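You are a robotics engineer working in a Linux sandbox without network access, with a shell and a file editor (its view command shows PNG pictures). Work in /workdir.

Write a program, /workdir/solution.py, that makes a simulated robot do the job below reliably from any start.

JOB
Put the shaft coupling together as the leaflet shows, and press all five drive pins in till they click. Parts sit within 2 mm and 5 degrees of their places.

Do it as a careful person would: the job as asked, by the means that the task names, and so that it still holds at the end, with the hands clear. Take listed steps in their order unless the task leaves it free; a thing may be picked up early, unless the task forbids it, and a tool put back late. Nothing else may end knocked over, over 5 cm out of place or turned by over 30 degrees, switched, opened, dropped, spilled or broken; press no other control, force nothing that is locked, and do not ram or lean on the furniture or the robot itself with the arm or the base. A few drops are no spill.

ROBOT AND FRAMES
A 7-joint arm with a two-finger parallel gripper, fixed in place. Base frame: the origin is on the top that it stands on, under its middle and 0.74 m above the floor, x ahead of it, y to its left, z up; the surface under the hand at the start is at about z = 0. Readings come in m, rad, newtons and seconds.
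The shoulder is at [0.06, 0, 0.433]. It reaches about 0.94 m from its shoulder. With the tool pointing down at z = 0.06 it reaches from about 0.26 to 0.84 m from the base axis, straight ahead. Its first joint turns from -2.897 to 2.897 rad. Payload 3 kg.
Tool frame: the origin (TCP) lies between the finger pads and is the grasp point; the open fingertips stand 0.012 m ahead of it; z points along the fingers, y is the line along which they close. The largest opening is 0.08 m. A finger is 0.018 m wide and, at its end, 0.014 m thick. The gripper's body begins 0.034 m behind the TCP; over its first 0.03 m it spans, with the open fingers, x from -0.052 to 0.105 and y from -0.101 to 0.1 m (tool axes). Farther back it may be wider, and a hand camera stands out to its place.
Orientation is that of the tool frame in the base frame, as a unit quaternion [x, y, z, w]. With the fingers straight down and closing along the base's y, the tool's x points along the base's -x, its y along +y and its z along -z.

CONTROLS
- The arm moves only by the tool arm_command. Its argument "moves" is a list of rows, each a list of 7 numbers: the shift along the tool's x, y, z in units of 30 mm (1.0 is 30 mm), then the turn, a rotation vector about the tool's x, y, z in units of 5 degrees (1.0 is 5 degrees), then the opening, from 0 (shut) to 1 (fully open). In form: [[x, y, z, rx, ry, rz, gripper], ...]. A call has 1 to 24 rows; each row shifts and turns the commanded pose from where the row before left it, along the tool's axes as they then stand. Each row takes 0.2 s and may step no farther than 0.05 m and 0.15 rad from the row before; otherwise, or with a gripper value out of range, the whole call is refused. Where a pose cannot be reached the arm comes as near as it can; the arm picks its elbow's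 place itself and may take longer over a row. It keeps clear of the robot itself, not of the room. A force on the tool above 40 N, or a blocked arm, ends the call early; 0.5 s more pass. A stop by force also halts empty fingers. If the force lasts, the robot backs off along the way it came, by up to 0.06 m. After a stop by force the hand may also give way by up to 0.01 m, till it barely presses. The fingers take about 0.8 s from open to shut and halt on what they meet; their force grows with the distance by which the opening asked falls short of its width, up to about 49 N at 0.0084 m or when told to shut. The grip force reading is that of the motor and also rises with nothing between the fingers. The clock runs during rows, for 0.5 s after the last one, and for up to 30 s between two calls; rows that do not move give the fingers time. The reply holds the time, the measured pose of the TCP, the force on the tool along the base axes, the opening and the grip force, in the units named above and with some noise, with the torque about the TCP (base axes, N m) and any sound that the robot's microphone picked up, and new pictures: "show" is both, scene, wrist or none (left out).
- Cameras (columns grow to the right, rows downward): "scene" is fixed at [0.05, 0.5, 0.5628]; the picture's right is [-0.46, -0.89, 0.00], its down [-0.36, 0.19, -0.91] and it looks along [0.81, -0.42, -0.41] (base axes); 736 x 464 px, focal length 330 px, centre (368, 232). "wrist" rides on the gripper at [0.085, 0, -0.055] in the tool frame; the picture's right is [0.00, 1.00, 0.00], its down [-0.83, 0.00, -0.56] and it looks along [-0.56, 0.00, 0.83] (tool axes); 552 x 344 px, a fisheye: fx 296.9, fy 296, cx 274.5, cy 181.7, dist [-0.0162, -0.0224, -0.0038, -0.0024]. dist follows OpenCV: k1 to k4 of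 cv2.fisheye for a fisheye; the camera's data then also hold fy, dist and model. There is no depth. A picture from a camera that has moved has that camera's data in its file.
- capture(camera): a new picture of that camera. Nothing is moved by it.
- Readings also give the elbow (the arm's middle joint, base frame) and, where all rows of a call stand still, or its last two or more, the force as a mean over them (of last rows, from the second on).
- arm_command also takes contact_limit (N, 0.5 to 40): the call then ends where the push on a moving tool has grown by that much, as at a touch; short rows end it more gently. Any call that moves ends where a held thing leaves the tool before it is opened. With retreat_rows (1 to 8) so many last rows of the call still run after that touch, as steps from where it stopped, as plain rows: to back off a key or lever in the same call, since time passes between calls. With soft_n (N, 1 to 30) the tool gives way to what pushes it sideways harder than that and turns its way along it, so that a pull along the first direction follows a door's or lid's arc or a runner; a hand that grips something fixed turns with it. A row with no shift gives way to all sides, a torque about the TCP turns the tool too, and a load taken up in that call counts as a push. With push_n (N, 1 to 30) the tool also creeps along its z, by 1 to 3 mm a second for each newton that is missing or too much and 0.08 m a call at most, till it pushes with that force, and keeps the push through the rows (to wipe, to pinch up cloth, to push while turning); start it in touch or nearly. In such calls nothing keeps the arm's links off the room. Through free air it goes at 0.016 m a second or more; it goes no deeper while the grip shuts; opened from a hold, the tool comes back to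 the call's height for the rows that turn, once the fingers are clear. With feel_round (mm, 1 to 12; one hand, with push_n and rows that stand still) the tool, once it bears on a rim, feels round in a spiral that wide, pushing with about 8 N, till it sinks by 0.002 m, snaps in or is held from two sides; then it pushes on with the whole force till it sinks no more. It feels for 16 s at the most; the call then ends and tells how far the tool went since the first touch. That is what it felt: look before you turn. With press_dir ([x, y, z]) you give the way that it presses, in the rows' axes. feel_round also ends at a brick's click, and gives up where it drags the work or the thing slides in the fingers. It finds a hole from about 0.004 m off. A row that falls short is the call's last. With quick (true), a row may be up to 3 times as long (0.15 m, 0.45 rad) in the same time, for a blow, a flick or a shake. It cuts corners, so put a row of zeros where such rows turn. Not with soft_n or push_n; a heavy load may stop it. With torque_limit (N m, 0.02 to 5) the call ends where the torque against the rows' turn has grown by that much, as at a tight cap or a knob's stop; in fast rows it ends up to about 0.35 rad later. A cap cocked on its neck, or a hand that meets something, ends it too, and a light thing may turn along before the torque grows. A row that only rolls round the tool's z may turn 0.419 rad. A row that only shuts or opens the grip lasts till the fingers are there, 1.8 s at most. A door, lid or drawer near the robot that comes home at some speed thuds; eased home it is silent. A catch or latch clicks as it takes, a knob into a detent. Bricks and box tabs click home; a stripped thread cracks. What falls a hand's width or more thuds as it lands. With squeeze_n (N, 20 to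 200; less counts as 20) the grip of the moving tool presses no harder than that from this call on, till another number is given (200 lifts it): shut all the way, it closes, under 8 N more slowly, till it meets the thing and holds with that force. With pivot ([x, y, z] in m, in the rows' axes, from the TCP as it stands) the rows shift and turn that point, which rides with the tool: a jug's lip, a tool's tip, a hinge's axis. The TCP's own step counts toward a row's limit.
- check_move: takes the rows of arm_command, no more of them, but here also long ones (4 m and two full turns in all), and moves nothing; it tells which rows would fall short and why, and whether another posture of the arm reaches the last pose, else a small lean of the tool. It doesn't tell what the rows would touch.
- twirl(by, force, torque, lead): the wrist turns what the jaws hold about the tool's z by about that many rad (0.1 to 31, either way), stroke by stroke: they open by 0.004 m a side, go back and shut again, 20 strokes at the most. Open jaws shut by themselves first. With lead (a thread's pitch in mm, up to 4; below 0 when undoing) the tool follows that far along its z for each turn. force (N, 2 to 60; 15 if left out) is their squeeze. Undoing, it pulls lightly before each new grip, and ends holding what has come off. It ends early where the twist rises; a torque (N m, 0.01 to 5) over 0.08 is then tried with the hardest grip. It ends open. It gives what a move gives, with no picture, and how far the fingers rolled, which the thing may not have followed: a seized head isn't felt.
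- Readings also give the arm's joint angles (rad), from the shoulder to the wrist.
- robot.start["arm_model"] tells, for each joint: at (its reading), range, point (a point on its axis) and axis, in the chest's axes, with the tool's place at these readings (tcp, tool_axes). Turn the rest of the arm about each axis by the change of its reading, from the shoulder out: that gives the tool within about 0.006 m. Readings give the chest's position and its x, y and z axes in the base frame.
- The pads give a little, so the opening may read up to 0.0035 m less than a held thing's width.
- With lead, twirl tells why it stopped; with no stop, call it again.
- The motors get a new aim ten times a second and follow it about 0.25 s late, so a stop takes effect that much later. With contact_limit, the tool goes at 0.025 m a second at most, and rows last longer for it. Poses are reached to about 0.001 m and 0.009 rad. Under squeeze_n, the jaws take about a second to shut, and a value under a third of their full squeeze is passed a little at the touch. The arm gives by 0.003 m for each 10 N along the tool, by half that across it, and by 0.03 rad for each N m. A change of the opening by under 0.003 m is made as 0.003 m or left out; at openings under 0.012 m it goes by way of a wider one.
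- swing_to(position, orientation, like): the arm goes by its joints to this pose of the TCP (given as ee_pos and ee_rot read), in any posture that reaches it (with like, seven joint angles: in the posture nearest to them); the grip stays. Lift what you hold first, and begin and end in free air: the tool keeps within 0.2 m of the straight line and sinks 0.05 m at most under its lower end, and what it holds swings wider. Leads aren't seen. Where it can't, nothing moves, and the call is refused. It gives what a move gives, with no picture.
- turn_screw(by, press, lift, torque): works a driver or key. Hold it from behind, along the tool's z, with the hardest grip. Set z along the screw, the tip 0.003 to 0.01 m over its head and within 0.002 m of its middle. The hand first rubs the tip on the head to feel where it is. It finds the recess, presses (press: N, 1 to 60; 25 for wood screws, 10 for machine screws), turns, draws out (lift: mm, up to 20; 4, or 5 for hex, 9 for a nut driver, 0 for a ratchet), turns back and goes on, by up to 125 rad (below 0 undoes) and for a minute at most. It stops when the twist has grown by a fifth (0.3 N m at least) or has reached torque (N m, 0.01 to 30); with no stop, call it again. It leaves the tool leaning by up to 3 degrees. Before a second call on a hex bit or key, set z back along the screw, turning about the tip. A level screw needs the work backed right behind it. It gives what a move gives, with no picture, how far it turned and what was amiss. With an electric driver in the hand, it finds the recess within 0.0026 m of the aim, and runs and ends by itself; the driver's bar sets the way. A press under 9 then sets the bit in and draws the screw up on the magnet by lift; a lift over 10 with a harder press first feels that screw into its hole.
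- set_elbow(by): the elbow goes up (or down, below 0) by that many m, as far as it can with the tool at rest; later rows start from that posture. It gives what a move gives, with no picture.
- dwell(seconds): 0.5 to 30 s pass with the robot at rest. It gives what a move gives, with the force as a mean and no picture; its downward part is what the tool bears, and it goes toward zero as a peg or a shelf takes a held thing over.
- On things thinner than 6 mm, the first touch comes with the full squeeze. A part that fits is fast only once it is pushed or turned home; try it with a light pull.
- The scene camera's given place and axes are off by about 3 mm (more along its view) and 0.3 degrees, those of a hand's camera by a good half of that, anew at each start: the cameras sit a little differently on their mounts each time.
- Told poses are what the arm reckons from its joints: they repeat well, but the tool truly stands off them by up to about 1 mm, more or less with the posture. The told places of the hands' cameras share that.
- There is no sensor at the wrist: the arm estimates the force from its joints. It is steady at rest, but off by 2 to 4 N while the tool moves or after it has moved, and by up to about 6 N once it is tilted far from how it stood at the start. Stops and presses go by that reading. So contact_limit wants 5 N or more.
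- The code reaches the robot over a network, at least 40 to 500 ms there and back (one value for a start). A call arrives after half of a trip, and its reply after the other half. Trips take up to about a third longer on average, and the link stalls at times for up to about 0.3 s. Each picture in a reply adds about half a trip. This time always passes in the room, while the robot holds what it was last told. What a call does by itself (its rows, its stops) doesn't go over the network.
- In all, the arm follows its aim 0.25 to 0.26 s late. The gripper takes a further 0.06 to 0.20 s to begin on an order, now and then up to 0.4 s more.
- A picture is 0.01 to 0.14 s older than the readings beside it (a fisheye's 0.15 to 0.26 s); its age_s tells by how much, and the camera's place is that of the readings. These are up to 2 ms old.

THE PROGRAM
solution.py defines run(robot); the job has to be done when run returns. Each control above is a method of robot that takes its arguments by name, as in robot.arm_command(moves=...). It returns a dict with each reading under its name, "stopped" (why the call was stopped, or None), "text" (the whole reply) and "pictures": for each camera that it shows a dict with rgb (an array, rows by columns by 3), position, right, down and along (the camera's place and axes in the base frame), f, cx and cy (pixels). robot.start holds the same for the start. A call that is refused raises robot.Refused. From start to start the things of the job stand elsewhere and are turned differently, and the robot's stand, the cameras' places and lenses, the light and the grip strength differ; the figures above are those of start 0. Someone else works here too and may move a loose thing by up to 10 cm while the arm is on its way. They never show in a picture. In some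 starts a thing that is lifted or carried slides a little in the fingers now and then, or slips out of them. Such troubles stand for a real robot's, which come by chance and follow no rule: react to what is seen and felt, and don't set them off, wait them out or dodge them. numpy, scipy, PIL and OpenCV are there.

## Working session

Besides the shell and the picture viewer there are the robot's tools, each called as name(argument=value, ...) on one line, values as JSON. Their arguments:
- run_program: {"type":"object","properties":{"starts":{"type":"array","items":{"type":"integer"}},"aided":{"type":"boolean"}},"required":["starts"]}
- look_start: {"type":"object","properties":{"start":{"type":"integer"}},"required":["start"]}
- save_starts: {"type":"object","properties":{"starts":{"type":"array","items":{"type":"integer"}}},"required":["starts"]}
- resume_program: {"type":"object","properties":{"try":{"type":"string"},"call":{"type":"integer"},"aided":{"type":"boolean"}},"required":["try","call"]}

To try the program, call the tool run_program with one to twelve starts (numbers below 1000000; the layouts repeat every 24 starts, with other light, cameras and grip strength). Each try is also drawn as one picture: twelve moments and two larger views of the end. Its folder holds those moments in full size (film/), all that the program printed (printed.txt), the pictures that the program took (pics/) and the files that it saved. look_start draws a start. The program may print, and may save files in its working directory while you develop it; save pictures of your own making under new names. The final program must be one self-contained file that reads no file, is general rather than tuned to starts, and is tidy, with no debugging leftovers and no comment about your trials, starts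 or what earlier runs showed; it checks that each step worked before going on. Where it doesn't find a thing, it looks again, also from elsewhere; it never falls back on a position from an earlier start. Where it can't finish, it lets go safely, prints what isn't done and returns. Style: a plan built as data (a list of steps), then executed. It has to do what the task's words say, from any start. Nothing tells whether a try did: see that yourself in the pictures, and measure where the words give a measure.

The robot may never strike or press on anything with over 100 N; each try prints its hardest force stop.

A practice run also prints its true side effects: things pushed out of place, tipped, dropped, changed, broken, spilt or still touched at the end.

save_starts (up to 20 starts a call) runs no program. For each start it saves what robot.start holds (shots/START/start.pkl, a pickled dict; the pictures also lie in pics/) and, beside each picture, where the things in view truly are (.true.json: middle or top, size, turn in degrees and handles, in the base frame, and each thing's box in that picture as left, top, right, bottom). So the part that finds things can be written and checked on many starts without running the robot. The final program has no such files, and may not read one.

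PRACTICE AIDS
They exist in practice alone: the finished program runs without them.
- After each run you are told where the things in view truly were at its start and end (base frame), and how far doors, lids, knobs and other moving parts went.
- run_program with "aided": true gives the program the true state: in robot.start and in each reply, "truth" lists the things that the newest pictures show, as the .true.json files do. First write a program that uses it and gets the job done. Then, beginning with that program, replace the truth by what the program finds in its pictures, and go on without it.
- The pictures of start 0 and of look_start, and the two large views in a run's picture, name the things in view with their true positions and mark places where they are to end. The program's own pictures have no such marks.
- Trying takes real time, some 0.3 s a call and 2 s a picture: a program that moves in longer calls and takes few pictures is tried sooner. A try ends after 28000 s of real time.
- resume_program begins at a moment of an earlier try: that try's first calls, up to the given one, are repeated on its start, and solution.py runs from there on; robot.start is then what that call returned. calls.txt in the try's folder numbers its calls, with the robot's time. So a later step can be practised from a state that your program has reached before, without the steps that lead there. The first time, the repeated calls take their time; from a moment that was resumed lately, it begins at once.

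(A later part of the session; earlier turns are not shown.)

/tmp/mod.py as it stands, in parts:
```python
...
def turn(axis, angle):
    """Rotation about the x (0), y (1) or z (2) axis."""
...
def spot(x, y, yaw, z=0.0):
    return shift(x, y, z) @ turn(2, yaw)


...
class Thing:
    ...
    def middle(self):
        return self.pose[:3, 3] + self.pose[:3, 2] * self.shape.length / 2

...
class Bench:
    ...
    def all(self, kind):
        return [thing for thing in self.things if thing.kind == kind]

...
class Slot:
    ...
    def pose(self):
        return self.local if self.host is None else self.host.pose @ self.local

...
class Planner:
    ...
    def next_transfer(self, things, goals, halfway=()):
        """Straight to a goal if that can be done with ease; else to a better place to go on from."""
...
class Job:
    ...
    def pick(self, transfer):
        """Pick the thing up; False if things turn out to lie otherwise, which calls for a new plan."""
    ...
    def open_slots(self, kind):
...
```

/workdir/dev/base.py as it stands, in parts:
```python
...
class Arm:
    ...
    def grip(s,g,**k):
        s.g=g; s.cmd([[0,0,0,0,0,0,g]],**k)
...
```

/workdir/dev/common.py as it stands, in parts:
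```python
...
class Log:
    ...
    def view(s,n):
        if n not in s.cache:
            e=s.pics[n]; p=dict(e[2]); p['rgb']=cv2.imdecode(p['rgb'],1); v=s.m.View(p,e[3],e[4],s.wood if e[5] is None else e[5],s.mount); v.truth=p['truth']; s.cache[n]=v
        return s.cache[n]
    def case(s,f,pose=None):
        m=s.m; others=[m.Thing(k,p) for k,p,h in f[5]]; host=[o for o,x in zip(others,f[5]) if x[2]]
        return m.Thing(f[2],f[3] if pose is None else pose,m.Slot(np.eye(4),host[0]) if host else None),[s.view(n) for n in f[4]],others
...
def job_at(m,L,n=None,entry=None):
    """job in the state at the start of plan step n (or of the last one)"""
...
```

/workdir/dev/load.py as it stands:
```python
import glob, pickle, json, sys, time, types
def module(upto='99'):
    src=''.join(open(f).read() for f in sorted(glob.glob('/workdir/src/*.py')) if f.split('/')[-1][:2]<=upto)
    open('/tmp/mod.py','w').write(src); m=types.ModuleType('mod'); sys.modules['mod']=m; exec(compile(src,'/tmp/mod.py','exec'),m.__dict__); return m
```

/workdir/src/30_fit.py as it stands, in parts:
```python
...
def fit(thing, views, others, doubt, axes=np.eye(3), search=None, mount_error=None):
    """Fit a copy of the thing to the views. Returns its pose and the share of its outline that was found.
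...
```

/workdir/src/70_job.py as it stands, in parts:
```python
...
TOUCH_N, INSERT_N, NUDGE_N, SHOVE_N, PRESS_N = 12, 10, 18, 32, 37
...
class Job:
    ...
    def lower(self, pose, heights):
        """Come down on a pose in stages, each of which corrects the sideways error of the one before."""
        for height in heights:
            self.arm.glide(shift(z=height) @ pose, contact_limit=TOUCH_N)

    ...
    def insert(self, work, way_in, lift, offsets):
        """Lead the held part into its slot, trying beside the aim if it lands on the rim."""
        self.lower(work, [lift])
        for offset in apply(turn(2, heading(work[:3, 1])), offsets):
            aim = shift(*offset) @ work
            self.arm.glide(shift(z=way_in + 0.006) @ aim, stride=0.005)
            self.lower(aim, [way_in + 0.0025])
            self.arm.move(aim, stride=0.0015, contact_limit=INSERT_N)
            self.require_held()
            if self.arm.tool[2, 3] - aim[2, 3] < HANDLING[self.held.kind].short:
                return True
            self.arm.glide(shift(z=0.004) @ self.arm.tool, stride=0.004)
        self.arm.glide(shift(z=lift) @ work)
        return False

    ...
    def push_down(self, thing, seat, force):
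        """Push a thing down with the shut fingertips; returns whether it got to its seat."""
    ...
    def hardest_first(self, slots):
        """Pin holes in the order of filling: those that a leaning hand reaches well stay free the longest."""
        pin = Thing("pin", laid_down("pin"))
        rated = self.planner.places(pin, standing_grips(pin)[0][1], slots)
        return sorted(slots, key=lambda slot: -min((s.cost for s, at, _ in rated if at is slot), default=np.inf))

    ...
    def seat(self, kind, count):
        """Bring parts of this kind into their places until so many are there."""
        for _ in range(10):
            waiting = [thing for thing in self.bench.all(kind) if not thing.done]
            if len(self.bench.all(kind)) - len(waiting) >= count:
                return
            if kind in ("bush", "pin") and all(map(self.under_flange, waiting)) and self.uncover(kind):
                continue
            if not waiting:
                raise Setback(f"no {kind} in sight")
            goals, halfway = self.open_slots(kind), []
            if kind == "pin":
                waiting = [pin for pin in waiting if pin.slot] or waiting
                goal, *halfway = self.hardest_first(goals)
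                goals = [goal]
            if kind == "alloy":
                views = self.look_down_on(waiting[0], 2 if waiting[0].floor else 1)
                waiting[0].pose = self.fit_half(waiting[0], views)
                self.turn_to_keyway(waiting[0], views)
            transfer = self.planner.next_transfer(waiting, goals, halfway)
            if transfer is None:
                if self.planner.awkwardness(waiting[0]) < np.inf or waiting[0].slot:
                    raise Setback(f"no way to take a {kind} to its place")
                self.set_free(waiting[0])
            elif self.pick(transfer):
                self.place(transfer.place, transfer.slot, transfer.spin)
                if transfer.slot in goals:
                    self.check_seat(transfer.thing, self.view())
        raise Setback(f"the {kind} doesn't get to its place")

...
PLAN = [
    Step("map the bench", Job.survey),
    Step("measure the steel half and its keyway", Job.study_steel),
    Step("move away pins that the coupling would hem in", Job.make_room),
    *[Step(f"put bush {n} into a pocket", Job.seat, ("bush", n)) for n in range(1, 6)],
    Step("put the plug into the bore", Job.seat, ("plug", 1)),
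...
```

```bash
cd /workdir; grep -v "fit_level\|measure_grip\|vias\|map \|TOUCH\|fit_seated\|stock" runs/060_start207/trace.txt | cut -c1-170 | sed -n 52,130p; cat runs/060_start207/printed.txt | cut -c1-150 | tail -20
```

```text
[829] FAULT bush from seat [ 1.79  1.82 31.66] depth 0.016
[832] !! SETBACK in insert dropped on purpose
[912]   ON TOP bush [0.22 0.24 0.06]
[912]   ON TOP bush [0.22 0.24 0.06]
[912] PLAN w22 bush at [222.05 241.24  55.78] -> steel4 cost 2.8 (0.1,1.9) tilts 30,30 q [ 0.97  0.33 -0.01  2.61  0.07  0.73  0.02] [0.82 0.27 0.04 2.72 0.09 0.67 0.05] 
[934]   ANY REST bush v112 sup 0.98 [221.96 244.5   51.97] [ 0.55  0.33 -0.77]
[934]   pick False 0.032
[934] PLAN w22 bush at [338.16 340.89  10.05] -> steel0 cost 1.9 (0.1,0.9) tilts 30,30 q [ 0.99  0.64  0.02  2.17 -0.5   0.8  -0.3 ] [ 0.99  0.33  0.01  2.59 -0.06  0.74 
[948]   pick True 0.0209
[957] !! SETBACK in insert the arm was stopped: stopped in row 1: the force on the tool changed by as much as was asked; the commanded pose now lies on the row's line, as
[1048]   ON TOP bush [0.22 0.24 0.06]
[1048]   ON TOP bush [0.22 0.24 0.06]
[1048] PLAN w22 bush at [222.21 242.75  55.82] -> steel4 cost 2.8 (0.1,1.9) tilts 30,30 q [ 0.97  0.33 -0.01  2.6   0.07  0.74  0.02] [0.82 0.27 0.04 2.72 0.09 0.67 0.05]
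[1070]   ANY REST bush v129 sup 1.00 [221.99 244.3   52.08] [ 0.57  0.31 -0.76]
[1070]   pick False 0.0324
[1070] PLAN w22 bush at [322.59 454.58  10.05] -> steel0 cost 1.8 (0.0,0.9) tilts 30,30 q [1.05 0.86 0.   1.69 0.   1.11 0.  ] [ 0.98  0.33 -0.01  2.59  0.06  0.74  0.02]
[1085]   pick True 0.0209
[1094]     arm_command STOP stopped in row 1: the force on the tool passed its limit at 41 N (the readings are from after the stop) [] F [1.7, -1.0, -1.4] at [226.3 249.6
[1094] !! SETBACK in insert the arm was stopped: stopped in row 1: the force on the tool passed its limit at 41 N (the readings are from after the stop); the commanded po
[1184]   ON TOP bush [0.22 0.25 0.06]
[1184]   ON TOP bush [0.22 0.25 0.06]
[1184] PLAN w22 bush at [222.24 245.35  55.82] -> steel4 cost 2.8 (0.1,1.9) tilts 30,30 q [ 0.98  0.33 -0.01  2.59  0.07  0.74  0.02] [0.82 0.27 0.04 2.72 0.09 0.67 0.05]
[1205]   ANY REST bush v147 sup 0.97 [221.69 244.2   52.04] [ 0.58  0.35 -0.74]
[1205]   pick False 0.032
[1205] PLAN w22 bush at [313.2  433.84  10.05] -> steel0 cost 1.8 (0.0,0.9) tilts 30,30 q [ 1.04  0.81  0.    1.8  -0.    1.06 -0.  ] [ 0.99  0.33  0.01  2.59 -0.05  0.74
[1220]   pick True 0.0205
[1229]     arm_command STOP stopped in row 1: the force on the tool passed its limit at 46 N (the readings are from after the stop) [] F [3.2, -1.1, 3.0] at [226.3 250.7 
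[1229] !! SETBACK in insert the arm was stopped: stopped in row 1: the force on the tool passed its limit at 46 N (the readings are from after the stop); the commanded po
[1318]   ON TOP bush [0.22 0.24 0.06]
[1318]   ON TOP bush [0.22 0.24 0.06]
[1318] PLAN w22 bush at [222.16 241.05  55.74] -> steel4 cost 2.9 (0.1,1.9) tilts 30,30 q [ 0.97  0.33 -0.01  2.61  0.07  0.73  0.02] [0.82 0.27 0.04 2.72 0.09 0.67 0.05]
[1338]   ANY REST bush v164 sup 0.99 [221.95 244.13  51.71] [ 0.58  0.32 -0.75]
[1338]   pick False 0.032
[1338] PLAN w22 bush at [315.73 438.18  10.05] -> steel0 cost 1.8 (0.0,0.9) tilts 30,30 q [ 1.04  0.82  0.    1.77 -0.    1.07 -0.  ] [ 0.98  0.33 -0.01  2.59  0.06  0.74
[1353]   pick True 0.0205
[1359] !! SETBACK in insert the arm was stopped: stopped in row 3: the force on the tool changed by as much as was asked; the commanded pose now lies on the row's line, a
[1413]     swing posture [-1.27 -0.06  0.    2.37  0.    1.25  0.  ] -> [-1.05 -0.06 -0.22  2.37 -0.01  1.25  0.01]
[1450]   ON TOP bush [0.22 0.24 0.06]
[1450]   ON TOP bush [0.22 0.24 0.06]
[1450] PLAN w22 bush at [222.47 241.84  55.79] -> steel4 cost 2.9 (0.1,1.9) tilts 30,30 q [ 0.97  0.33 -0.01  2.6   0.07  0.74  0.02] [0.82 0.27 0.04 2.72 0.09 0.67 0.05]
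[1471]   ANY REST bush v181 sup 1.00 [221.81 243.99  51.62] [ 0.57  0.32 -0.75]
[1471]   pick False 0.0324
[1471] PLAN w22 bush at [318.18 449.34  10.05] -> steel0 cost 1.8 (0.0,0.9) tilts 30,30 q [ 1.05  0.85 -0.    1.72  0.    1.09  0.  ] [ 0.98  0.33 -0.01  2.59  0.06  0.74
[1486]   pick True 0.0205
[1495]     arm_command STOP stopped in row 1: the force on the tool passed its limit at 43 N (the readings are from after the stop) [] F [2.0, -1.5, -2.5] at [226.4 249. 
[1495] !! SETBACK in insert the arm was stopped: stopped in row 1: the force on the tool passed its limit at 43 N (the readings are from after the stop); the commanded po
[1587]   ON TOP bush [0.22 0.24 0.06]
[1587]   ON TOP bush [0.22 0.24 0.06]
[1587] PLAN w22 bush at [222.68 238.71  55.94] -> steel4 cost 3.0 (0.1,2.0) tilts 30,30 q [ 0.97  0.32 -0.01  2.61  0.07  0.73  0.02] [0.82 0.27 0.03 2.73 0.11 0.67 0.05]
[1608]   ANY REST bush v199 sup 0.97 [221.37 242.18  52.21] [ 0.58  0.3  -0.76]
[1608]   pick False 0.0324
[1608] PLAN w22 bush at [310.5  430.03  10.05] -> steel0 cost 1.8 (0.0,1.0) tilts 30,30 q [ 1.04  0.8   0.    1.82 -0.    1.05 -0.  ] [ 0.97  0.33 -0.01  2.6   0.07  0.74
[1623]   pick True 0.0209
[1632]     arm_command STOP stopped in row 1: the force on the tool passed its limit at 44 N (the readings are from after the stop) [] F [4.3, -1.0, 4.0] at [226.6 248.3 
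[1632] !! SETBACK in insert the arm was stopped: stopped in row 1: the force on the tool passed its limit at 44 N (the readings are from after the stop); the commanded po
[1722]   ON TOP bush [0.22 0.24 0.06]
[1722]   ON TOP bush [0.22 0.24 0.06]
[1722] PLAN w22 bush at [221.7  238.8   55.82] -> steel4 cost 3.0 (0.1,2.0) tilts 30,30 q [ 0.97  0.32 -0.01  2.61  0.07  0.73  0.02] [0.81 0.27 0.03 2.73 0.11 0.67 0.05]
[1742]   ANY REST bush v216 sup 0.99 [221.18 242.09  51.76] [ 0.59  0.31 -0.75]
[1742]   pick False 0.032
[1742] PLAN w22 bush at [312.79 436.47  10.05] -> steel0 cost 1.8 (0.0,1.0) tilts 30,30 q [ 1.05  0.82  0.    1.79 -0.    1.06 -0.  ] [ 0.97  0.33 -0.01  2.6   0.07  0.74
[1757]   pick True 0.0209
[1763] !! SETBACK in insert the arm was stopped: stopped in row 4: the force on the tool changed by as much as was asked; the commanded pose now lies on the row's line, a
[1773]     arm_command STOP stopped in row 6: the held thing left the tool [] F [1.6, -1.1, 0.0] at [238.2 489.2  31.3]
[1773] !! SETBACK in recover the bush isn't between the fingers
[1778] END cpu 293 real 1670
put bush 1 into a pocket: the steel isn't where it was
put bush 1 into a pocket: dropped on purpose
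put bush 2 into a pocket: the arm was stopped: stopped in row 1: the force on the tool passed its limit at 40 N (the readings are from after the stop)
put bush 2 into a pocket: the bush doesn't go in
put bush 2 into a pocket: the arm was stopped: stopped in row 1: the force on the tool passed its limit at 40 N (the readings are from after the stop)
put bush 2 into a pocket: dropped on purpose
put bush 2 into a pocket: the arm was stopped: stopped in row 1: the force on the tool changed by as much as was asked; the commanded pose now lies on
put bush 2 into a pocket: the arm was stopped: stopped in row 1: the force on the tool passed its limit at 41 N (the readings are from after the stop)
put bush 2 into a pocket: the arm was stopped: stopped in row 1: the force on the tool passed its limit at 46 N (the readings are from after the stop)
put bush 2 into a pocket: the arm was stopped: stopped in row 3: the force on the tool changed by as much as was asked; the commanded pose now lies on
put bush 2 into a pocket: the arm was stopped: stopped in row 1: the force on the tool passed its limit at 43 N (the readings are from after the stop)
put bush 2 into a pocket: the arm was stopped: stopped in row 1: the force on the tool passed its limit at 44 N (the readings are from after the stop)
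put bush 2 into a pocket: the arm was stopped: stopped in row 4: the force on the tool changed by as much as was asked; the commanded pose now lies on
put bush 2 into a pocket: the bush isn't between the fingers
Not done: put bush 2 into a pocket; put bush 3 into a pocket; put bush 4 into a pocket; put bush 5 into a pocket; put the plug into the bore; put the 
```

```bash
cd /workdir; grep -v "fit_level\|measure_grip\|vias\|map \|TOUCH\|fit_seated" runs/060_start219/trace.txt | cut -c1-150 | sed -n 1,60p
```

```text
[29] STEP 1 measure the steel half and its keyway
[54]   study_steel steel v10 sup 0.92 d [-0.05  0.04 -0.  ] r [ 0.    0.   -0.06]  mount [-2.82  0.84  0.31] [-0.1   0.08 -0.01]
[54] STEP 2 move away pins that the coupling would hem in
[54] STEP 3 put bush 1 into a pocket
[54] PLAN w22 bush at [235.61 616.27  10.05] -> steel0 cost 1.0 (0.0,0.8) tilts 0,-0 q [1.29 0.84 0.   1.78 0.   0.52 0.25] [0.97 0.51 0.   2.29 0.   
[77]   pick True 0.0207
[87]   insert True way 7.6 off [-0.19 -0.03  0.25] F [1.9, 1.4, 0.3]
[92] STEP 4 put bush 2 into a pocket
[92] PLAN w22 bush at [423.77 606.22  10.05] -> steel1 cost 1.0 (0.0,0.8) tilts 0,-0 q [ 1.03  1.    0.    1.45  0.    0.69 -0.72] [ 0.95  0.59  0.   
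[105]   pick True 0.0207
[115]   insert True way 7.9 off [ 0.14 -0.1  -0.14] F [0.0, 1.2, 0.4]
[120] STEP 5 put bush 3 into a pocket
[120] PLAN w22 bush at [230.91 697.35  10.05] -> steel3 cost 1.0 (0.0,0.8) tilts 0,-0 q [ 1.33  1.04  0.    1.38  0.    0.72 -0.76] [ 1.09  0.58  0.  
[134]   pick True 0.0209
[139] FAULT bush from seat [-0.55  0.05 51.36] depth 0.016
[140] !! SETBACK in insert dropped on purpose
[210]   stock bush []
[210]   ON TOP bush [0.32 0.5  0.06]
[210]   ON TOP bush [0.32 0.5  0.06]
[210] PLAN w22 bush at [324.93 496.43  56.08] -> steel3 cost 0.9 (0.0,0.8) tilts 0,0 q [ 1.08  0.58  0.    2.14  0.    0.42 -1.89] [ 1.09  0.58  0.   
[221]   ANY REST bush v33 sup 0.96 [323.74 500.76  51.79] [0.58 0.48 0.66]
[221]   pick False 0.0317
[221] PLAN w22 bush at [489.58 665.2   10.05] -> steel2 cost 2.2 (0.3,0.9) tilts 30,30 q [ 1.03  1.13 -0.01  1.32 -0.86  0.41 -1.71] [ 1.04  0.94  0. 
[227]   ANY REST bush v34 sup 0.77 [487.67 666.23  10.11] [0. 0. 1.]
[235]   pick True 0.0207
[247]   insert True way 9.3 off [ 0.07 -0.2  -0.19] F [1.5, 0.8, 0.6]
[252] STEP 6 put bush 4 into a pocket
[252] PLAN w22 bush at [400.9  745.52  10.05] -> steel3 cost 2.7 (0.6,1.0) tilts 30,30 q [ 1.17  1.19 -0.04  1.32 -0.15  0.12 -2.89] [ 1.07  0.86 -0. 
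[270]   pick True 0.0209
[282]     arm_command STOP stopped in row 1: the force on the tool passed its limit at 46 N (the readings are from after the stop) [] F [0.9, -0.5, 1.
[282] !! SETBACK in insert the arm was stopped: stopped in row 1: the force on the tool passed its limit at 46 N (the readings are from after the stop
[372]   stock bush []
[372]   ON TOP bush [0.32 0.5  0.06]
[372]   ON TOP bush [0.32 0.5  0.06]
[372] PLAN w22 bush at [323.17 499.94  56.34] -> steel4 cost 0.9 (0.0,0.8) tilts 0,0 q [ 1.09  0.58  0.    2.13  0.    0.43 -2.93] [ 1.06  0.5   0.   
[384]   ANY REST bush v54 sup 0.98 [323.95 500.32  52.32] [0.55 0.51 0.66]
[384]   pick False 0.0322
[384] PLAN w22 bush at [101.5  480.32  10.05] -> steel4 cost 0.9 (0.0,0.8) tilts 0,0 q [ 1.48  0.58 -0.    2.37  0.    0.18 -2.88] [ 1.06  0.51  0.   
[398]   pick True 0.0209
[427]   insert True way 8.5 off [-1.34 -0.6   0.26] F [2.3, 1.0, 0.4]
[432] STEP 7 put bush 5 into a pocket
[432] PLAN w22 bush at [323.95 500.32  52.32] -> steel3 cost 2.8 (1.5,0.8) tilts 45,-3 q [ 1.    1.16 -0.    1.05  0.18  1.71  0.21] [ 1.09  0.57 -0. 
[449]   pick True 0.0207
[461]   insert True way 8.9 off [0.2  0.31 0.49] F [0.8, 2.5, 0.0]
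[466] STEP 8 put the plug into the bore
[466] PLAN w28 plug at [235.84 545.08  20.  ] -> steel0 cost 0.8 (0.0,0.7) tilts 0,0 q [ 1.26  0.68  0.    2.07  0.    0.39 -0.49] [ 1.02  0.53  0.   
[479]   pick True 0.0274
[485] FAULT plug from seat [ 0.27 -0.53 36.39] depth 0.018
[486] !! SETBACK in insert dropped on purpose
[557]   stock plug []
[557]   ON TOP plug [0.34 0.47 0.07]
[557]   ON TOP plug [0.34 0.47 0.07]
[557] PLAN w28 plug at [344.39 474.07  66.08] -> steel0 cost 0.7 (0.0,0.7) tilts 0,0 q [ 1.03  0.53  0.    2.19  0.    0.43 -1.94] [ 1.02  0.53  0.   
[566]   ANY REST plug v77 sup 0.92 [343.69 473.9   59.76] [-0.53  0.38  0.76]
[566]   pick False 0.0375
[566] PLAN w28 plug at [343.69 473.9   59.76] -> steel0 cost 1.2 (0.2,0.3) tilts 26,-15 q [ 1.15  0.6   0.03  2.03 -0.68  0.77 -0.86] [ 1.05  0.5  -0.
[583]   pick True 0.0274
[594]   insert True way 18.0 off [-0.26  0.11  6.17] F [2.1, 2.3, -2.4]
[600] STEP 9 put the alloy half on, keyway over keyway
[604] PLAN w46 alloy at [249.98 153.23  18.46] -> steel0 cost 1.5 (0.4,0.3) tilts 30,30 q [ 0.68  0.39  0.    2.71 -0.01  0.56  0.  ] [ 0.95  0.48 -0.
```

```bash
cd /workdir/dev; export OMP_NUM_THREADS=1; cat > t_cocked.py <<'E'
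from common import *
m=module(); L=Log(m,'060_start207')
j=job_at(m,L,4)
for t in j.bench.things:
    if t.floor==0 and t.kind=='bush': print(t.middle,t.pose[:3,2],t.done)
c=[t for t in j.bench.all('bush') if not t.done and t.middle[2]>.04][0]; c.floor=.046
base=c.pose.copy(); mid=c.middle.copy()
from scipy.spatial.transform import Rotation as R
for el in (35,41,46,50,55,65):
  for az in (0,90,180,270):
    ax=np.array([np.cos(el*m.DEG)*np.cos(az*m.DEG),np.cos(el*m.DEG)*np.sin(az*m.DEG),np.sin(el*m.DEG)])
    P=m.spot(0,0,az*m.DEG)@m.turn(1,(90-el)*m.DEG); P[:3,3]=mid-ax*.01; c.pose=P
    t0=time.time(); t=j.planner.next_transfer([c],j.open_slots('bush'))
    print(el,az,c.lying,None if t is None else (round(t.cost,1),round(t.pick.cost,1),t.slot.hole,t.grip.width,t.grip.play,np.degrees(np.arccos(-t.pick.work[2,2])).round(),t.pick.work[2,3].round(4)),round(time.time()-t0,1))
E
python t_cocked.py
```

```text
[0.18 0.27 0.04] [-0. -0.  1.] True
[0.33 0.51 0.01] [0. 0. 1.] False
[0.29 0.67 0.01] [0. 0. 1.] False
[0.5  0.62 0.01] [0. 0. 1.] False
[0.23 0.26 0.05] [-0.59 -0.48  0.65] False
35 0 True (np.float64(3.4), np.float64(1.3), 0, 0.022, 0.01, np.float64(35.0), np.float64(0.0628)) 0.2
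35 90 True (np.float64(3.2), np.float64(1.2), 0, 0.022, 0.01, np.float64(35.0), np.float64(0.0628)) 0.2
35 180 True (np.float64(2.4), np.float64(1.3), None, 0.022, 0.01, np.float64(38.0), np.float64(0.0628)) 1.8
35 270 True (np.float64(2.2), np.float64(1.3), None, 0.022, 0.01, np.float64(30.0), np.float64(0.0627)) 1.1
41 0 True (np.float64(3.9), np.float64(1.3), 0, 0.022, 0.01, np.float64(35.0), np.float64(0.0628)) 2.3
41 90 True (np.float64(3.7), np.float64(1.2), 0, 0.022, 0.01, np.float64(35.0), np.float64(0.0628)) 1.6
41 180 True (np.float64(2.4), np.float64(1.3), None, 0.022, 0.01, np.float64(38.0), np.float64(0.0628)) 1.8
41 270 True (np.float64(2.3), np.float64(1.3), None, 0.022, 0.01, np.float64(30.0), np.float64(0.0627)) 1.2
46 0 False (np.float64(1.7), np.float64(0.0), 0, 0.022, np.float64(0.04125962667065488), np.float64(32.0), np.float64(0.0641)) 0.8
46 90 False (np.float64(1.8), np.float64(0.0), 0, 0.022, np.float64(0.04125962667065488), np.float64(37.0), np.float64(0.0641)) 0.8
46 180 False (np.float64(4.4), np.float64(2.3), 0, 0.022, np.float64(0.04125962667065488), np.float64(14.0), np.float64(0.0641)) 2.6
46 270 False (np.float64(5.0), np.float64(2.8), 0, 0.022, np.float64(0.04125962667065488), np.float64(15.0), np.float64(0.0641)) 5.2
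50 0 False (np.float64(1.7), np.float64(0.0), 0, 0.022, np.float64(0.03892544243589426), np.float64(30.0), np.float64(0.0648)) 0.8
50 90 False (np.float64(1.8), np.float64(0.1), 0, 0.022, np.float64(0.03892544243589426), np.float64(30.0), np.float64(0.0648)) 0.8
50 180 False (np.float64(3.9), np.float64(1.9), 0, 0.022, np.float64(0.03892544243589426), np.float64(10.0), np.float64(0.0648)) 2.6
50 270 False (np.float64(4.5), np.float64(2.4), 0, 0.022, np.float64(0.03892544243589426), np.float64(11.0), np.float64(0.0648)) 4.8
55 0 False (np.float64(1.6), np.float64(0.0), 0, 0.022, np.float64(0.035810939635797075), np.float64(31.0), np.float64(0.0656)) 0.7
55 90 False (np.float64(1.8), np.float64(0.1), 0, 0.022, np.float64(0.035810939635797075), np.float64(31.0), np.float64(0.0656)) 0.7
55 180 False (np.float64(3.9), np.float64(1.9), 0, 0.022, np.float64(0.035810939635797075), np.float64(5.0), np.float64(0.0656)) 3.2
55 270 False (np.float64(3.7), np.float64(1.7), 0, 0.022, np.float64(0.035810939635797075), np.float64(12.0), np.float64(0.0656)) 2.6
65 0 False (np.float64(1.7), np.float64(0.1), 0, 0.022, np.float64(0.029017821778331475), np.float64(31.0), np.float64(0.067)) 0.8
65 90 False (np.float64(2.0), np.float64(0.3), 0, 0.022, np.float64(0.029017821778331475), np.float64(55.0), np.float64(0.067)) 0.8
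65 180 False (np.float64(3.4), np.float64(1.4), 0, 0.022, np.float64(0.029017821778331475), np.float64(23.0), np.float64(0.067)) 1.3
65 270 False (np.float64(2.8), np.float64(0.8), 0, 0.022, np.float64(0.029017821778331475), np.float64(21.0), np.float64(0.067)) 1.0
```

```bash
cd /workdir; python - <<'E'
p='src/70_job.py'; s=open(p).read()
s=s.replace('''            goals, halfway = self.open_slots(kind), []
            if kind == "pin":
                waiting = [pin for pin in waiting if pin.slot] or waiting
                goal,''','''            # Parts that are on the coupling already come first: they are in the way of the others.
            waiting = [part for part in waiting if part.floor] or [part for part in waiting if part.slot] or waiting
            goals, halfway = self.open_slots(kind), []
            if kind == "pin":
                goal,''')
s=s.replace('''        self.lower(work, [lift])
        for offset in''','''        self.lower(work, [lift, way_in + 0.006])
        for offset in''')
open(p,'w').write(s)
E
grep -v "fit_level\|measure_grip\|vias\|map \|TOUCH" runs/060_start213/trace.txt | cut -c1-170 | sed -n '/STEP 8/,$p' | head -40
```

```text
[568] STEP 8 put the plug into the bore
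[568] PLAN w28 plug at [441.8   91.82  20.  ] -> steel0 cost 0.8 (0.0,0.3) tilts 15,15 q [0.23 0.46 0.   2.48 0.03 0.46 0.03] [ 0.15  0.6  -0.01  1.99  0.15  0.8   0.29] 
[583]   pick True 0.0272
[590] FAULT plug from seat [ 7.27 -1.36 59.75] depth 0.018
[592] !! SETBACK in insert dropped on purpose
[666]   fit_seated plug v78 sup 0.68 d [-1.22 -0.22  4.54] r [ 0.4   0.27 -0.01]  
[666]   stock plug [0]
[666]   fit_seated plug v79 sup 0.29 d [0.79 1.34 3.65] r [-0.64  0.72  0.  ]  
[666] !! SETBACK in recover the plug doesn't show in its place
[721]   fit_seated plug v87 sup 0.72 d [-1.88 -0.1   5.6 ] r [0.44 0.67 0.  ]  
[721]   stock plug [0]
[721]   fit_seated plug v88 sup 0.27 d [0.75 1.28 3.99] r [-0.69  0.68 -0.  ]  
[721] !! SETBACK in recover the plug doesn't show in its place
[806]   fit_seated plug v102 sup 0.68 d [-1.48 -0.58  4.03] r [ 0.58  0.56 -0.01]  
[806]   stock plug [0]
[806]   fit_seated plug v103 sup 0.26 d [0.87 1.32 4.17] r [-0.63  0.66 -0.  ]  
[806] !! SETBACK in recover the plug doesn't show in its place
[862]   fit_seated plug v111 sup 0.68 d [-1.7  -0.3   4.91] r [ 0.26  0.58 -0.01]  
[862]   stock plug [0]
[862]   fit_seated plug v112 sup 0.31 d [0.57 1.24 4.48] r [-0.83  0.87 -0.  ]  
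[862] !! SETBACK in recover the plug doesn't show in its place
[913]   fit_seated plug v120 sup 0.75 d [ 0.06 -0.01 -0.25] r [ 0.67 -0.22 -0.  ]  
[913]   stock plug [0]
[913]   fit_seated plug v121 sup 0.30 d [0.56 1.11 4.53] r [-0.85  0.91  0.  ]  
[913] !! SETBACK in recover the plug doesn't show in its place
[999]   fit_seated plug v135 sup 0.67 d [-1.95 -0.52  5.49] r [0.46 0.34 0.02]  
[999]   stock plug [0]
[999]   fit_seated plug v136 sup 0.30 d [0.73 1.44 4.2 ] r [-0.84  0.93 -0.  ]  
[999] !! SETBACK in recover the plug doesn't show in its place
[1054]   fit_seated plug v144 sup 0.70 d [-1.67 -0.6   5.25] r [-0.06  0.34  0.  ]  
[1054]   stock plug [0]
[1054]   fit_seated plug v145 sup 0.31 d [0.85 1.23 4.37] r [-0.76  0.65 -0.  ]  
[1054] !! SETBACK in recover the plug doesn't show in its place
[1105]   fit_seated plug v153 sup 0.63 d [-1.3  -0.18  3.97] r [ 0.3   0.52 -0.01]  
[1105]   stock plug [0]
[1105]   fit_seated plug v154 sup 0.34 d [0.74 1.3  3.89] r [-0.71  0.72  0.  ]  
[1105] !! SETBACK in recover the plug doesn't show in its place
[1193]   fit_seated plug v168 sup 0.65 d [-1.97 -0.23  5.76] r [0.05 0.4  0.01]  
[1193]   stock plug [0]
[1193]   fit_seated plug v169 sup 0.28 d [0.88 1.28 4.1 ] r [-0.76  0.82 -0.  ]  
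```

```bash
cd /workdir/dev; export OMP_NUM_THREADS=1; cat crop.py
```

```text
"""python crop.py run:view:x,y,z ... -> pics/a.png"""
from common import *
m=module(); ims=[]; Ls={}
for a in sys.argv[1:]:
    run,ns,p=a.split(':'); L=Ls.setdefault(run,Log(m,run))
    for n in map(int,ns.split(',')):
        v=L.view(n); c=v.project(np.array([list(map(float,p.split(',')))]))[0]; S=2; box=380
        im=cv2.resize(v.rgb[...,::-1].copy(),None,fx=S,fy=S,interpolation=cv2.INTER_CUBIC); c=(c*S).astype(int)
        x=np.clip(c[0]-box//2,0,im.shape[1]-box); y=np.clip(c[1]-box//2,0,im.shape[0]-box); im=im[y:y+box,x:x+box].copy(); cv2.putText(im,f'{run[-3:]} v{n}',(5,20),0,.7,(0,255,0),2); ims.append(im)
sheet(ims,4)
```

```bash
cd /workdir; grep -v "measure_grip\|vias\|map \|TOUCH" runs/060_start212/trace.txt | cut -c1-190 | sed -n '/STEP 10/,/STEP 14/p' | head -60; grep -n "STEP 2[01]\|END" runs/060_start212/trace.txt
```

```text
[586] STEP 10 set pin 1 into its hole
[586] PLAN w12 pin at [415.86 410.71   7.8 ] -> bench cost 1.0 (0.6,0.0) tilts -0,-0 q [ 0.88  0.68  0.    2.18 -0.    0.28 -2.22] [ 1.68  0.6   0.    2.39 -0.    0.15 -1.98] 4.1s
[595]   fit_level pin v66 sup 0.97 d [4.16 0.34 0.23] r [-0.    0.    0.67]  
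[595]   fit_level pin v66 sup 0.97 d [-2.32 -0.26  0.31] r [-0.   0.   2.6]  
[595]   fit_level pin v66 sup 0.33 d [ 5.3   0.22 -0.04] r [-0.   -0.   -0.89]  
[595]   fit_level pin v66 sup 0.95 d [ 0.28 -1.08  0.39] r [ 0.    0.   -0.02]  
[595]   fit_level pin v66 sup 0.97 d [-0.97  1.25  0.35] r [0.   0.   0.29]  
[606]   pick True 0.0108
[620] PLAN w18 pin at [ 18.17 478.17   7.8 ] -> alloy1 cost 2.6 (0.2,1.8) tilts 45,-39 q [ 1.41  0.85 -0.02  1.86  0.67  1.11  0.36] [ 1.16  0.69  0.29  1.81 -0.65  1.31 -3.5 ] 0.3s
[632]   fit_level pin v67 sup 1.00 d [ 1.94 -0.03  0.11] r [-0.    0.   -2.57]  
[632]   fit_level pin v67 sup 1.00 d [2.55 0.32 0.1 ] r [-0.    0.   -1.13]  
[632]   fit_level pin v67 sup 0.46 d [ 2.72  0.28 -0.11] r [-0.    0.   -1.53]  
[642]   pick True 0.0168
[653]   fit_level alloy v68 sup 0.98 d [ 0.87  0.06 -0.33] r [0.   0.   0.12]  
[663]   insert True way 10.0 off [0.25 0.03 0.32] F [-3.3, 2.4, 0.2]
[669]   fit_seated pin v69 sup 0.88 d [ 0.26  0.53 -0.42] r [-0.68 -0.18 -0.  ]  
[669] STEP 11 press pin 1 till it clicks
[678]   fit_level alloy v70 sup 0.96 d [-0.34  0.16 -0.13] r [ 0.    0.   -0.89]  
[700]     arm_command   ['heard: snap'] F [-1.0, -3.1, 12.8] at [239.2 488.   85.2]
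[705]   push True
[705] STEP 12 set pin 2 into its hole
[705] PLAN w18 pin at [318.83 187.88   7.8 ] -> alloy2 cost 3.3 (1.0,1.2) tilts 35,-49 q [ 0.89  0.51  0.01  2.61 -1.37  0.62 -0.04] [ 1.33  0.29 -0.05  2.6  -2.48  0.64 -3.33] 0.5s
[714]   fit_level pin v71 sup 1.00 d [ 0.52 -0.22  0.08] r [-0.   -0.    1.79]  
[714]   fit_level pin v71 sup 1.00 d [0.44 0.57 0.07] r [-0.   -0.    0.46]  
[714]   fit_level pin v71 sup 0.45 d [ 0.44 -0.16 -0.06] r [-0.   -0.    1.57]  
[725]   pick True 0.0168
[735]   fit_level alloy v72 sup 0.99 d [0.46 0.81 0.43] r [-0.    0.   -0.41]  
[740] FAULT pin from seat [ 0.49  0.59 31.28] depth 0.01
[742] !! SETBACK in insert dropped on purpose
[792]     swing posture [-1.48 -0.06  0.    2.37  0.    1.25  0.  ] -> [-1.33 -0.06 -0.15  2.37 -0.01  1.25  0.01]
[823]   fit_level alloy v86 sup 0.88 d [-0.61 -0.63 -0.24] r [ 0. -0.  0.]  
[823]   fit_level alloy v86 sup 0.88 d [-0.   -0.03 -0.05] r [ 0.   -0.    0.04]  
[823]   fit_seated pin v85 sup 0.82 d [-0.18 -1.66 -1.19] r [ 6.75  2.01 -0.12]  
[823]   stock pin [2]
[823] PLAN w18 pin at [248.86 442.37  73.47] -> alloy2 cost 0.0 (0.0,0.0) tilts 0,0 q [ 1.17  0.29  0.    2.46  0.    0.39 -2.74] [ 1.17  0.29  0.    2.46  0.    0.39 -2.74] 0.1s
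[834]   fit_seated pin v87 sup 0.85 d [ 0.64 -2.42  6.81] r [8.28 0.71 0.06]  
[834]   pick False 0.0283
[834] PLAN w18 pin at [249.5  439.96  80.28] -> alloy2 cost 0.2 (0.1,0.0) tilts 4,0 q [ 1.04  0.25  0.12  2.57  0.2   0.2  -2.77] [ 1.17  0.29  0.    2.46  0.    0.39 -2.74] 0.1s
[838]   fit_seated pin v88 sup 0.80 d [ 0.27 -0.19  0.03] r [ 1.96 -0.5   0.  ]  
[849]     arm_command STOP stopped in row 6: the held thing left the tool [] F [0.6, 0.1, -0.5] at [250.  437.1 143.1]
[849] !! SETBACK in pick the arm was stopped: stopped in row 6: the held thing left the tool; the commanded pose is now the measured one
[934]   fit_level alloy v102 sup 0.68 d [ 0.13 -0.56 -0.13] r [ 0.  0. -0.]  
[934]   fit_level alloy v102 sup 0.85 d [ 0.05 -0.04 -0.12] r [0.   0.   1.85]  
[934]   fit_seated pin v101 sup 0.77 d [-1.31 -0.36  1.84] r [-0.46 -0.4  -0.01]  
[934]   stock pin [2]
[934] PLAN w18 pin at [186.69 390.09  73.22] -> alloy2 cost 0.6 (0.3,0.3) tilts -0,-0 q [ 1.26  0.16  0.    2.69  0.    0.29 -2.56] [ 1.26  0.16  0.    2.69  0.    0.29 -2.56] 0.1s
[943]   fit_seated pin v103 sup 0.81 d [-0.07  0.42  1.81] r [-0.76 -1.44  0.01]  
[943]   fit_level steel v103 sup 0.00 d [0. 0. 0.] r [0. 0. 0.]  
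[956]   pick True 0.0168
[958]   fit_level alloy v104 sup 0.95 d [-0.1  -0.46 -0.3 ] r [0.   0.   0.18]  
[967]   insert True way 10.0 off [ 0.23 -0.02  0.43] F [-1.2, 0.0, 2.9]
[974]   fit_seated pin v105 sup 0.73 d [0.15 0.09 1.46] r [ 0.06 -0.75  0.01]  
[974] STEP 13 press pin 2 till it clicks
[979]   fit_level alloy v106 sup 0.95 d [ 0.19 -0.36  0.09] r [0.   0.   0.15]  
[1000]     arm_command   ['heard: snap'] F [0.0, -1.9, 13.9] at [187.4 390.5  85.4]
[1006]   push True
[1006] STEP 14 set pin 3 into its hole
277:[1458] STEP 20 look the coupling over
288:[1469] STEP 21 move clear
289:[1472] END cpu 120 real 1537
```

```bash
cd /workdir; python - <<'E'
p='src/70_job.py'; s=open(p).read()
old='''                goal, *halfway = self.hardest_first(goals)
                goals = [goal]
'''
new='''                # Drawing a pin out of a hole can lift the alloy half, so the first takes any that saves it a halt.
                order, choice = self.hardest_first(goals), 1 if self.pressed else len(goals) - 1
                goals, halfway = order[:choice], order[choice:]
'''
assert old in s
s=s.replace(old,new); open(p,'w').write(s)
E
cat > dev/x_repress.py <<'E'

_look0 = Job.look_over
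def _repress(job):
    for pin in job.pressed[:2]:
        print('repress', pin.slot.hole, job.push_down(pin, pin.pose, PRESS_N), 'clicked', job.arm.clicked)
PLAN[20].action = _repress
E
python dev/resume.py 060_start212 20 21 dev/x_repress.py
```

```text
060_start212 call (0.0, 704)
```

resume_program(try="060_start212", call=704)

```text
start 212: the program ran to its end; ended at 1670 s after 125 calls; force stops 5, the hardest at 42 N; side effects: none; picture: runs/061_start212/film.png
truly, at the start (base frame, m): steel coupling half middle [0.276, 0.472, 0.023], turned 83.0 degrees; centring plug middle [0.26, 0.261, 0.02], turned -163.0 degrees; alloy coupling half middle [0.211, 0.086, 0.019], turned 170.0 degrees; buffer bush middle [0.28, 0.346, 0.01], turned 59.0 degrees; buffer bush middle [0.328, 0.761, 0.01], turned 87.0 degrees; buffer bush middle [0.266, 0.725, 0.01], turned 56.0 degrees; buffer bush middle [0.461, 0.677, 0.01], turned -87.0 degrees; buffer bush middle [0.352, 0.615, 0.01], turned 126.0 degrees; drive pin middle [0.455, 0.467, 0.008], turned 65.0 degrees; drive pin middle [0.464, 0.422, 0.008], turned -31.0 degrees; drive pin middle [0.464, 0.389, 0.008], turned 58.0 degrees; drive pin middle [0.319, 0.187, 0.008], turned -96.0 degrees; drive pin middle [0.414, 0.41, 0.008], turned 179.0 degrees
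truly, at the end (base frame, m): steel coupling half middle [0.216, 0.417, 0.023], turned 78.0 degrees; centring plug middle [0.216, 0.417, 0.048], turned -160.0 degrees; alloy coupling half middle [0.216, 0.417, 0.069], turned 78.0 degrees; drive pin middle [0.232, 0.38, 0.052], turned -53.0 degrees; drive pin middle [0.256, 0.421, 0.052], turned 31.0 degrees; drive pin middle [0.225, 0.456, 0.052], turned 56.0 degrees; drive pin middle [0.186, 0.39, 0.052], turned -168.0 degrees; drive pin middle [0.182, 0.437, 0.052], turned 132.0 degrees; pin block middle [0.43, 0.21, 0.013], turned -90.0 degrees; shaft coupling leaflet middle [0.619, 0.417, 0.133], turned -89.0 degrees
repress 1 True clicked False
repress 2 True clicked False
```

```bash
cd /workdir; cut -c1-200 runs/061_start212/trace.txt | head -30; ls runs/060_start212; grep -n "heard" runs/060_start212/trace.txt | cut -c1-150; tail -12 runs/060_start212/trace.txt | cut -c1-150
```

```text
[1458] STEP 20 look the coupling over
[1464]   fit_level alloy v1 sup 0.93 d [-0.53  0.7  -0.04] r [ 0.  0. -0.]  
[1489]     arm_command STOP stopped in row 2: the force on the tool passed its limit at 42 N (the readings are from after the stop) [] F [-1.4, -1.8, 6.4] at [180.8 438.7  85.1]
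[1512]     arm_command STOP stopped in row 4: the force on the tool passed its limit at 40 N (the readings are from after the stop) [] F [-0.1, 1.2, 0.8] at [180.8 438.3  85.4]
[1532]     arm_command STOP stopped in row 2: the force on the tool passed its limit at 40 N (the readings are from after the stop) [] F [-1.3, -2.0, 6.5] at [180.5 438.4  85.1]
[1535]   push True
[1541]   fit_level alloy v2 sup 0.91 d [-0.   -0.62  0.08] r [ 0.  0. -0.]  
[1646]     arm_command STOP stopped in row 2: the force on the tool passed its limit at 41 N (the readings are from after the stop) [] F [-0.2, 2.4, 1.5] at [186.5 390.2  85.2]
[1667]     arm_command STOP stopped in row 4: the force on the tool passed its limit at 41 N (the readings are from after the stop) [] F [-0.5, 1.4, 0.1] at [186.3 389.8  85.2]
[1670]   push True
[1670] STEP 21 move clear
[1670] END cpu 2 real 2215 rss 142
all.txt
calls.txt
film
film.png
log.pkl
pics
printed.txt
solution.py
trace.txt
142:[700]     arm_command   ['heard: snap'] F [-1.0, -3.1, 12.8] at [239.2 488.   85.2]
192:[1000]     arm_command   ['heard: snap'] F [0.0, -1.9, 13.9] at [187.4 390.5  85.4]
232:[1243]     arm_command   ['heard: snap'] F [0.3, -3.5, 9.4] at [234.1 381.7  85.5]
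249:[1318]     arm_command   ['heard: snap'] F [-1.6, -2.6, 11.4] at [256.  421.8  85.4]
275:[1452]     arm_command   ['heard: snap'] F [0.6, 1.4, 10.6] at [225.4 457.1  85.5]
[1469]   fit_level pin v138 sup 1.00 d [-0.2  -0.05  0.12] r [ 0. -0. -0.]  
[1469]   fit_level pin v139 sup 1.00 d [-0.62  0.74  0.22] r [-0. -0.  0.]  
[1469]   fit_level pin v138 sup 1.00 d [ 0.1   0.34 -0.05] r [-0.  0.  0.]  
[1469]   fit_level pin v139 sup 1.00 d [0.09 0.26 0.07] r [-0. -0.  0.]  
[1469]   fit_level pin v138 sup 0.97 d [ 0.24  0.43 -0.06] r [-0.  0.  0.]  
[1469]   fit_level pin v139 sup 1.00 d [0.06 0.31 0.12] r [-0. -0. -0.]  
[1469]   fit_level pin v138 sup 1.00 d [0.25 0.54 0.04] r [-0.  0.  0.]  
[1469]   fit_level pin v139 sup 1.00 d [0.07 0.22 0.11] r [-0. -0.  0.]  
[1469]   fit_level pin v138 sup 1.00 d [0.11 0.31 0.08] r [ 0. -0. -0.]  
[1469]   fit_level pin v139 sup 1.00 d [ 0.08 -0.    0.  ] r [ 0. -0. -0.]  
[1469] STEP 21 move clear
[1472] END cpu 120 real 1537
```

```bash
cd /workdir/dev; export OMP_NUM_THREADS=1; cat > t_stock.py <<'E'
from common import *
import re
m=module()
for d in sorted(glob.glob('/workdir/runs/0[3-6]*/trace.txt')):
    run=d.split('/')[-2]; lines=open(d).read().split('\n'); ev=[]
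    for i,l in enumerate(lines):
        if '  stock ' in l:
            k=i-1; fs=[]
            while 'fit_seated' in lines[k]: fs.append(int(re.search(r' v(\d+)',lines[k])[1])); k-=1
            last=re.search(r' v(\d+)',lines[k])
            if fs and last: ev.append((int(last[1]),fs,l))
    if not ev: continue
    try: L=Log(m,run)
    except Exception: continue
    for last,fs,l in ev[:4]:
        seen=set()
        for f in L.fits:
            if f[1]=='fit_seated' and f[4][-1] in (last-1,last):
                key=f[3].round(3).tobytes()
                if key in seen: continue
                seen.add(key)
                t,_,o=L.case(f); vs=[L.view(last-1),L.view(last)]
                single=[m.fit(t,[v],o,f[6],f[7],f[8]) for v in vs]; joint=m.fit(t,vs,o,f[6],f[7],f[8])
                print(run,t.kind,last,[round(s[1],2) for s in single],'joint',round(joint[1],2),(joint[0]-t.pose)[:3,3]*1000,l[-8:])
E
python t_stock.py
```

```text
056_start205 plug 91 [0.34, 0.26] joint 0.35 [0.03 4.29 6.75]  plug []
058_start211 bush 53 [1.0, 0.98] joint 0.99 [ 0.22 -0.05  0.14] bush [0]
060_start207 bush 38 [0.54, 0.27] joint 0.37 [1.06 1.28 4.18]  bush []
060_start207 bush 58 [0.5, 0.42] joint 0.47 [ 0.45 -0.21  8.4 ]  bush []
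060_start207 bush 76 [0.51, 0.47] joint 0.4 [1.3  0.13 2.47]  bush []
060_start207 bush 94 [0.58, 0.4] joint 0.48 [ 0.05 -0.48  7.31]  bush []
060_start212 plug 41 [0.91, 0.88] joint 0.88 [-0.04  0.1   0.61] plug [0]
060_start212 pin 86 [0.82, 0.43] joint 0.92 [-0.4   0.66  5.33]  pin [2]
060_start212 pin 102 [0.77, 0.89] joint 0.81 [ 0.89 -0.37  0.39]  pin [2]
060_start212 pin 124 [0.92, 0.9] joint 0.9 [-1.04  0.94  0.4 ]  pin [3]
060_start213 bush 37 [0.47, 0.44] joint 0.42 [-0.63  0.09  3.83]  bush []
060_start213 bush 58 [0.52, 0.44] joint 0.4 [-1.93 -0.05  4.24]  bush []
060_start213 plug 79 [0.68, 0.29] joint 0.49 [-3.3  -0.43  8.79] plug [0]
060_start213 plug 88 [0.72, 0.27] joint 0.59 [-2.94 -0.5  11.81] plug [0]
060_start214 plug 41 [0.54, 0.28] joint 0.3 [-1.22 -1.21  2.32]  plug []
060_start214 pin 132 [0.92, 0.87] joint 0.9 [-0.15  0.22 -0.41]  pin [0]
060_start215 bush 35 [0.87, 1.0] joint 0.95 [-0.03  0.04 -0.12] bush [0]
060_start215 plug 55 [0.26, 0.48] joint 0.32 [ 0.13 -0.51  1.72]  plug []
060_start215 pin 94 [0.79, 0.84] joint 0.85 [ 0.46 -0.39 -0.01]  pin [3]
060_start215 pin 142 [0.66, 0.85] joint 0.79 [-0.08  0.1  -0.16]  pin [2]
060_start216 plug 53 [0.56, 0.77] joint 0.74 [-0.43 -0.39 12.8 ] plug [0]
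060_start218 bush 38 [1.0, 1.0] joint 1.0 [ 0.03 -0.19  0.17] bush [0]
060_start218 plug 70 [0.88, 0.97] joint 0.79 [-0.04  0.19  0.75] plug [0]
060_start218 pin 133 [0.81, 0.77] joint 0.81 [-0.11  0.18 -0.2 ]  pin [2]
060_start218 pin 149 [0.84, 0.76] joint 0.78 [ 0.18 -0.09 -0.2 ]  pin [2]
060_start219 bush 32 [0.34, 0.37] joint 0.38 [ 0.4  -0.73  6.12]  bush []
060_start219 bush 53 [0.22, 0.48] joint 0.3 [0.4  0.22 6.31]  bush []
060_start219 plug 76 [0.29, 0.32] joint 0.32 [-2.09  1.46  6.79]  plug []
060_start219 pin 121 [0.86, 0.91] joint 0.88 [0.59 0.27 0.05]  pin [3]
060_start220 bush 35 [0.59, 0.47] joint 0.5 [-0.25  0.66  4.47]  bush []
060_start221 pin 126 [0.8, 0.86] joint 0.84 [ 0.05 -0.12 -0.11]  pin [0]
060_start222 plug 52 [0.97, 0.92] joint 0.85 [-0.11 -0.22  0.44] plug [0]
060_start222 pin 120 [0.84, 0.73] joint 0.76 [-1.02 -0.65  0.31]  pin [0]
```

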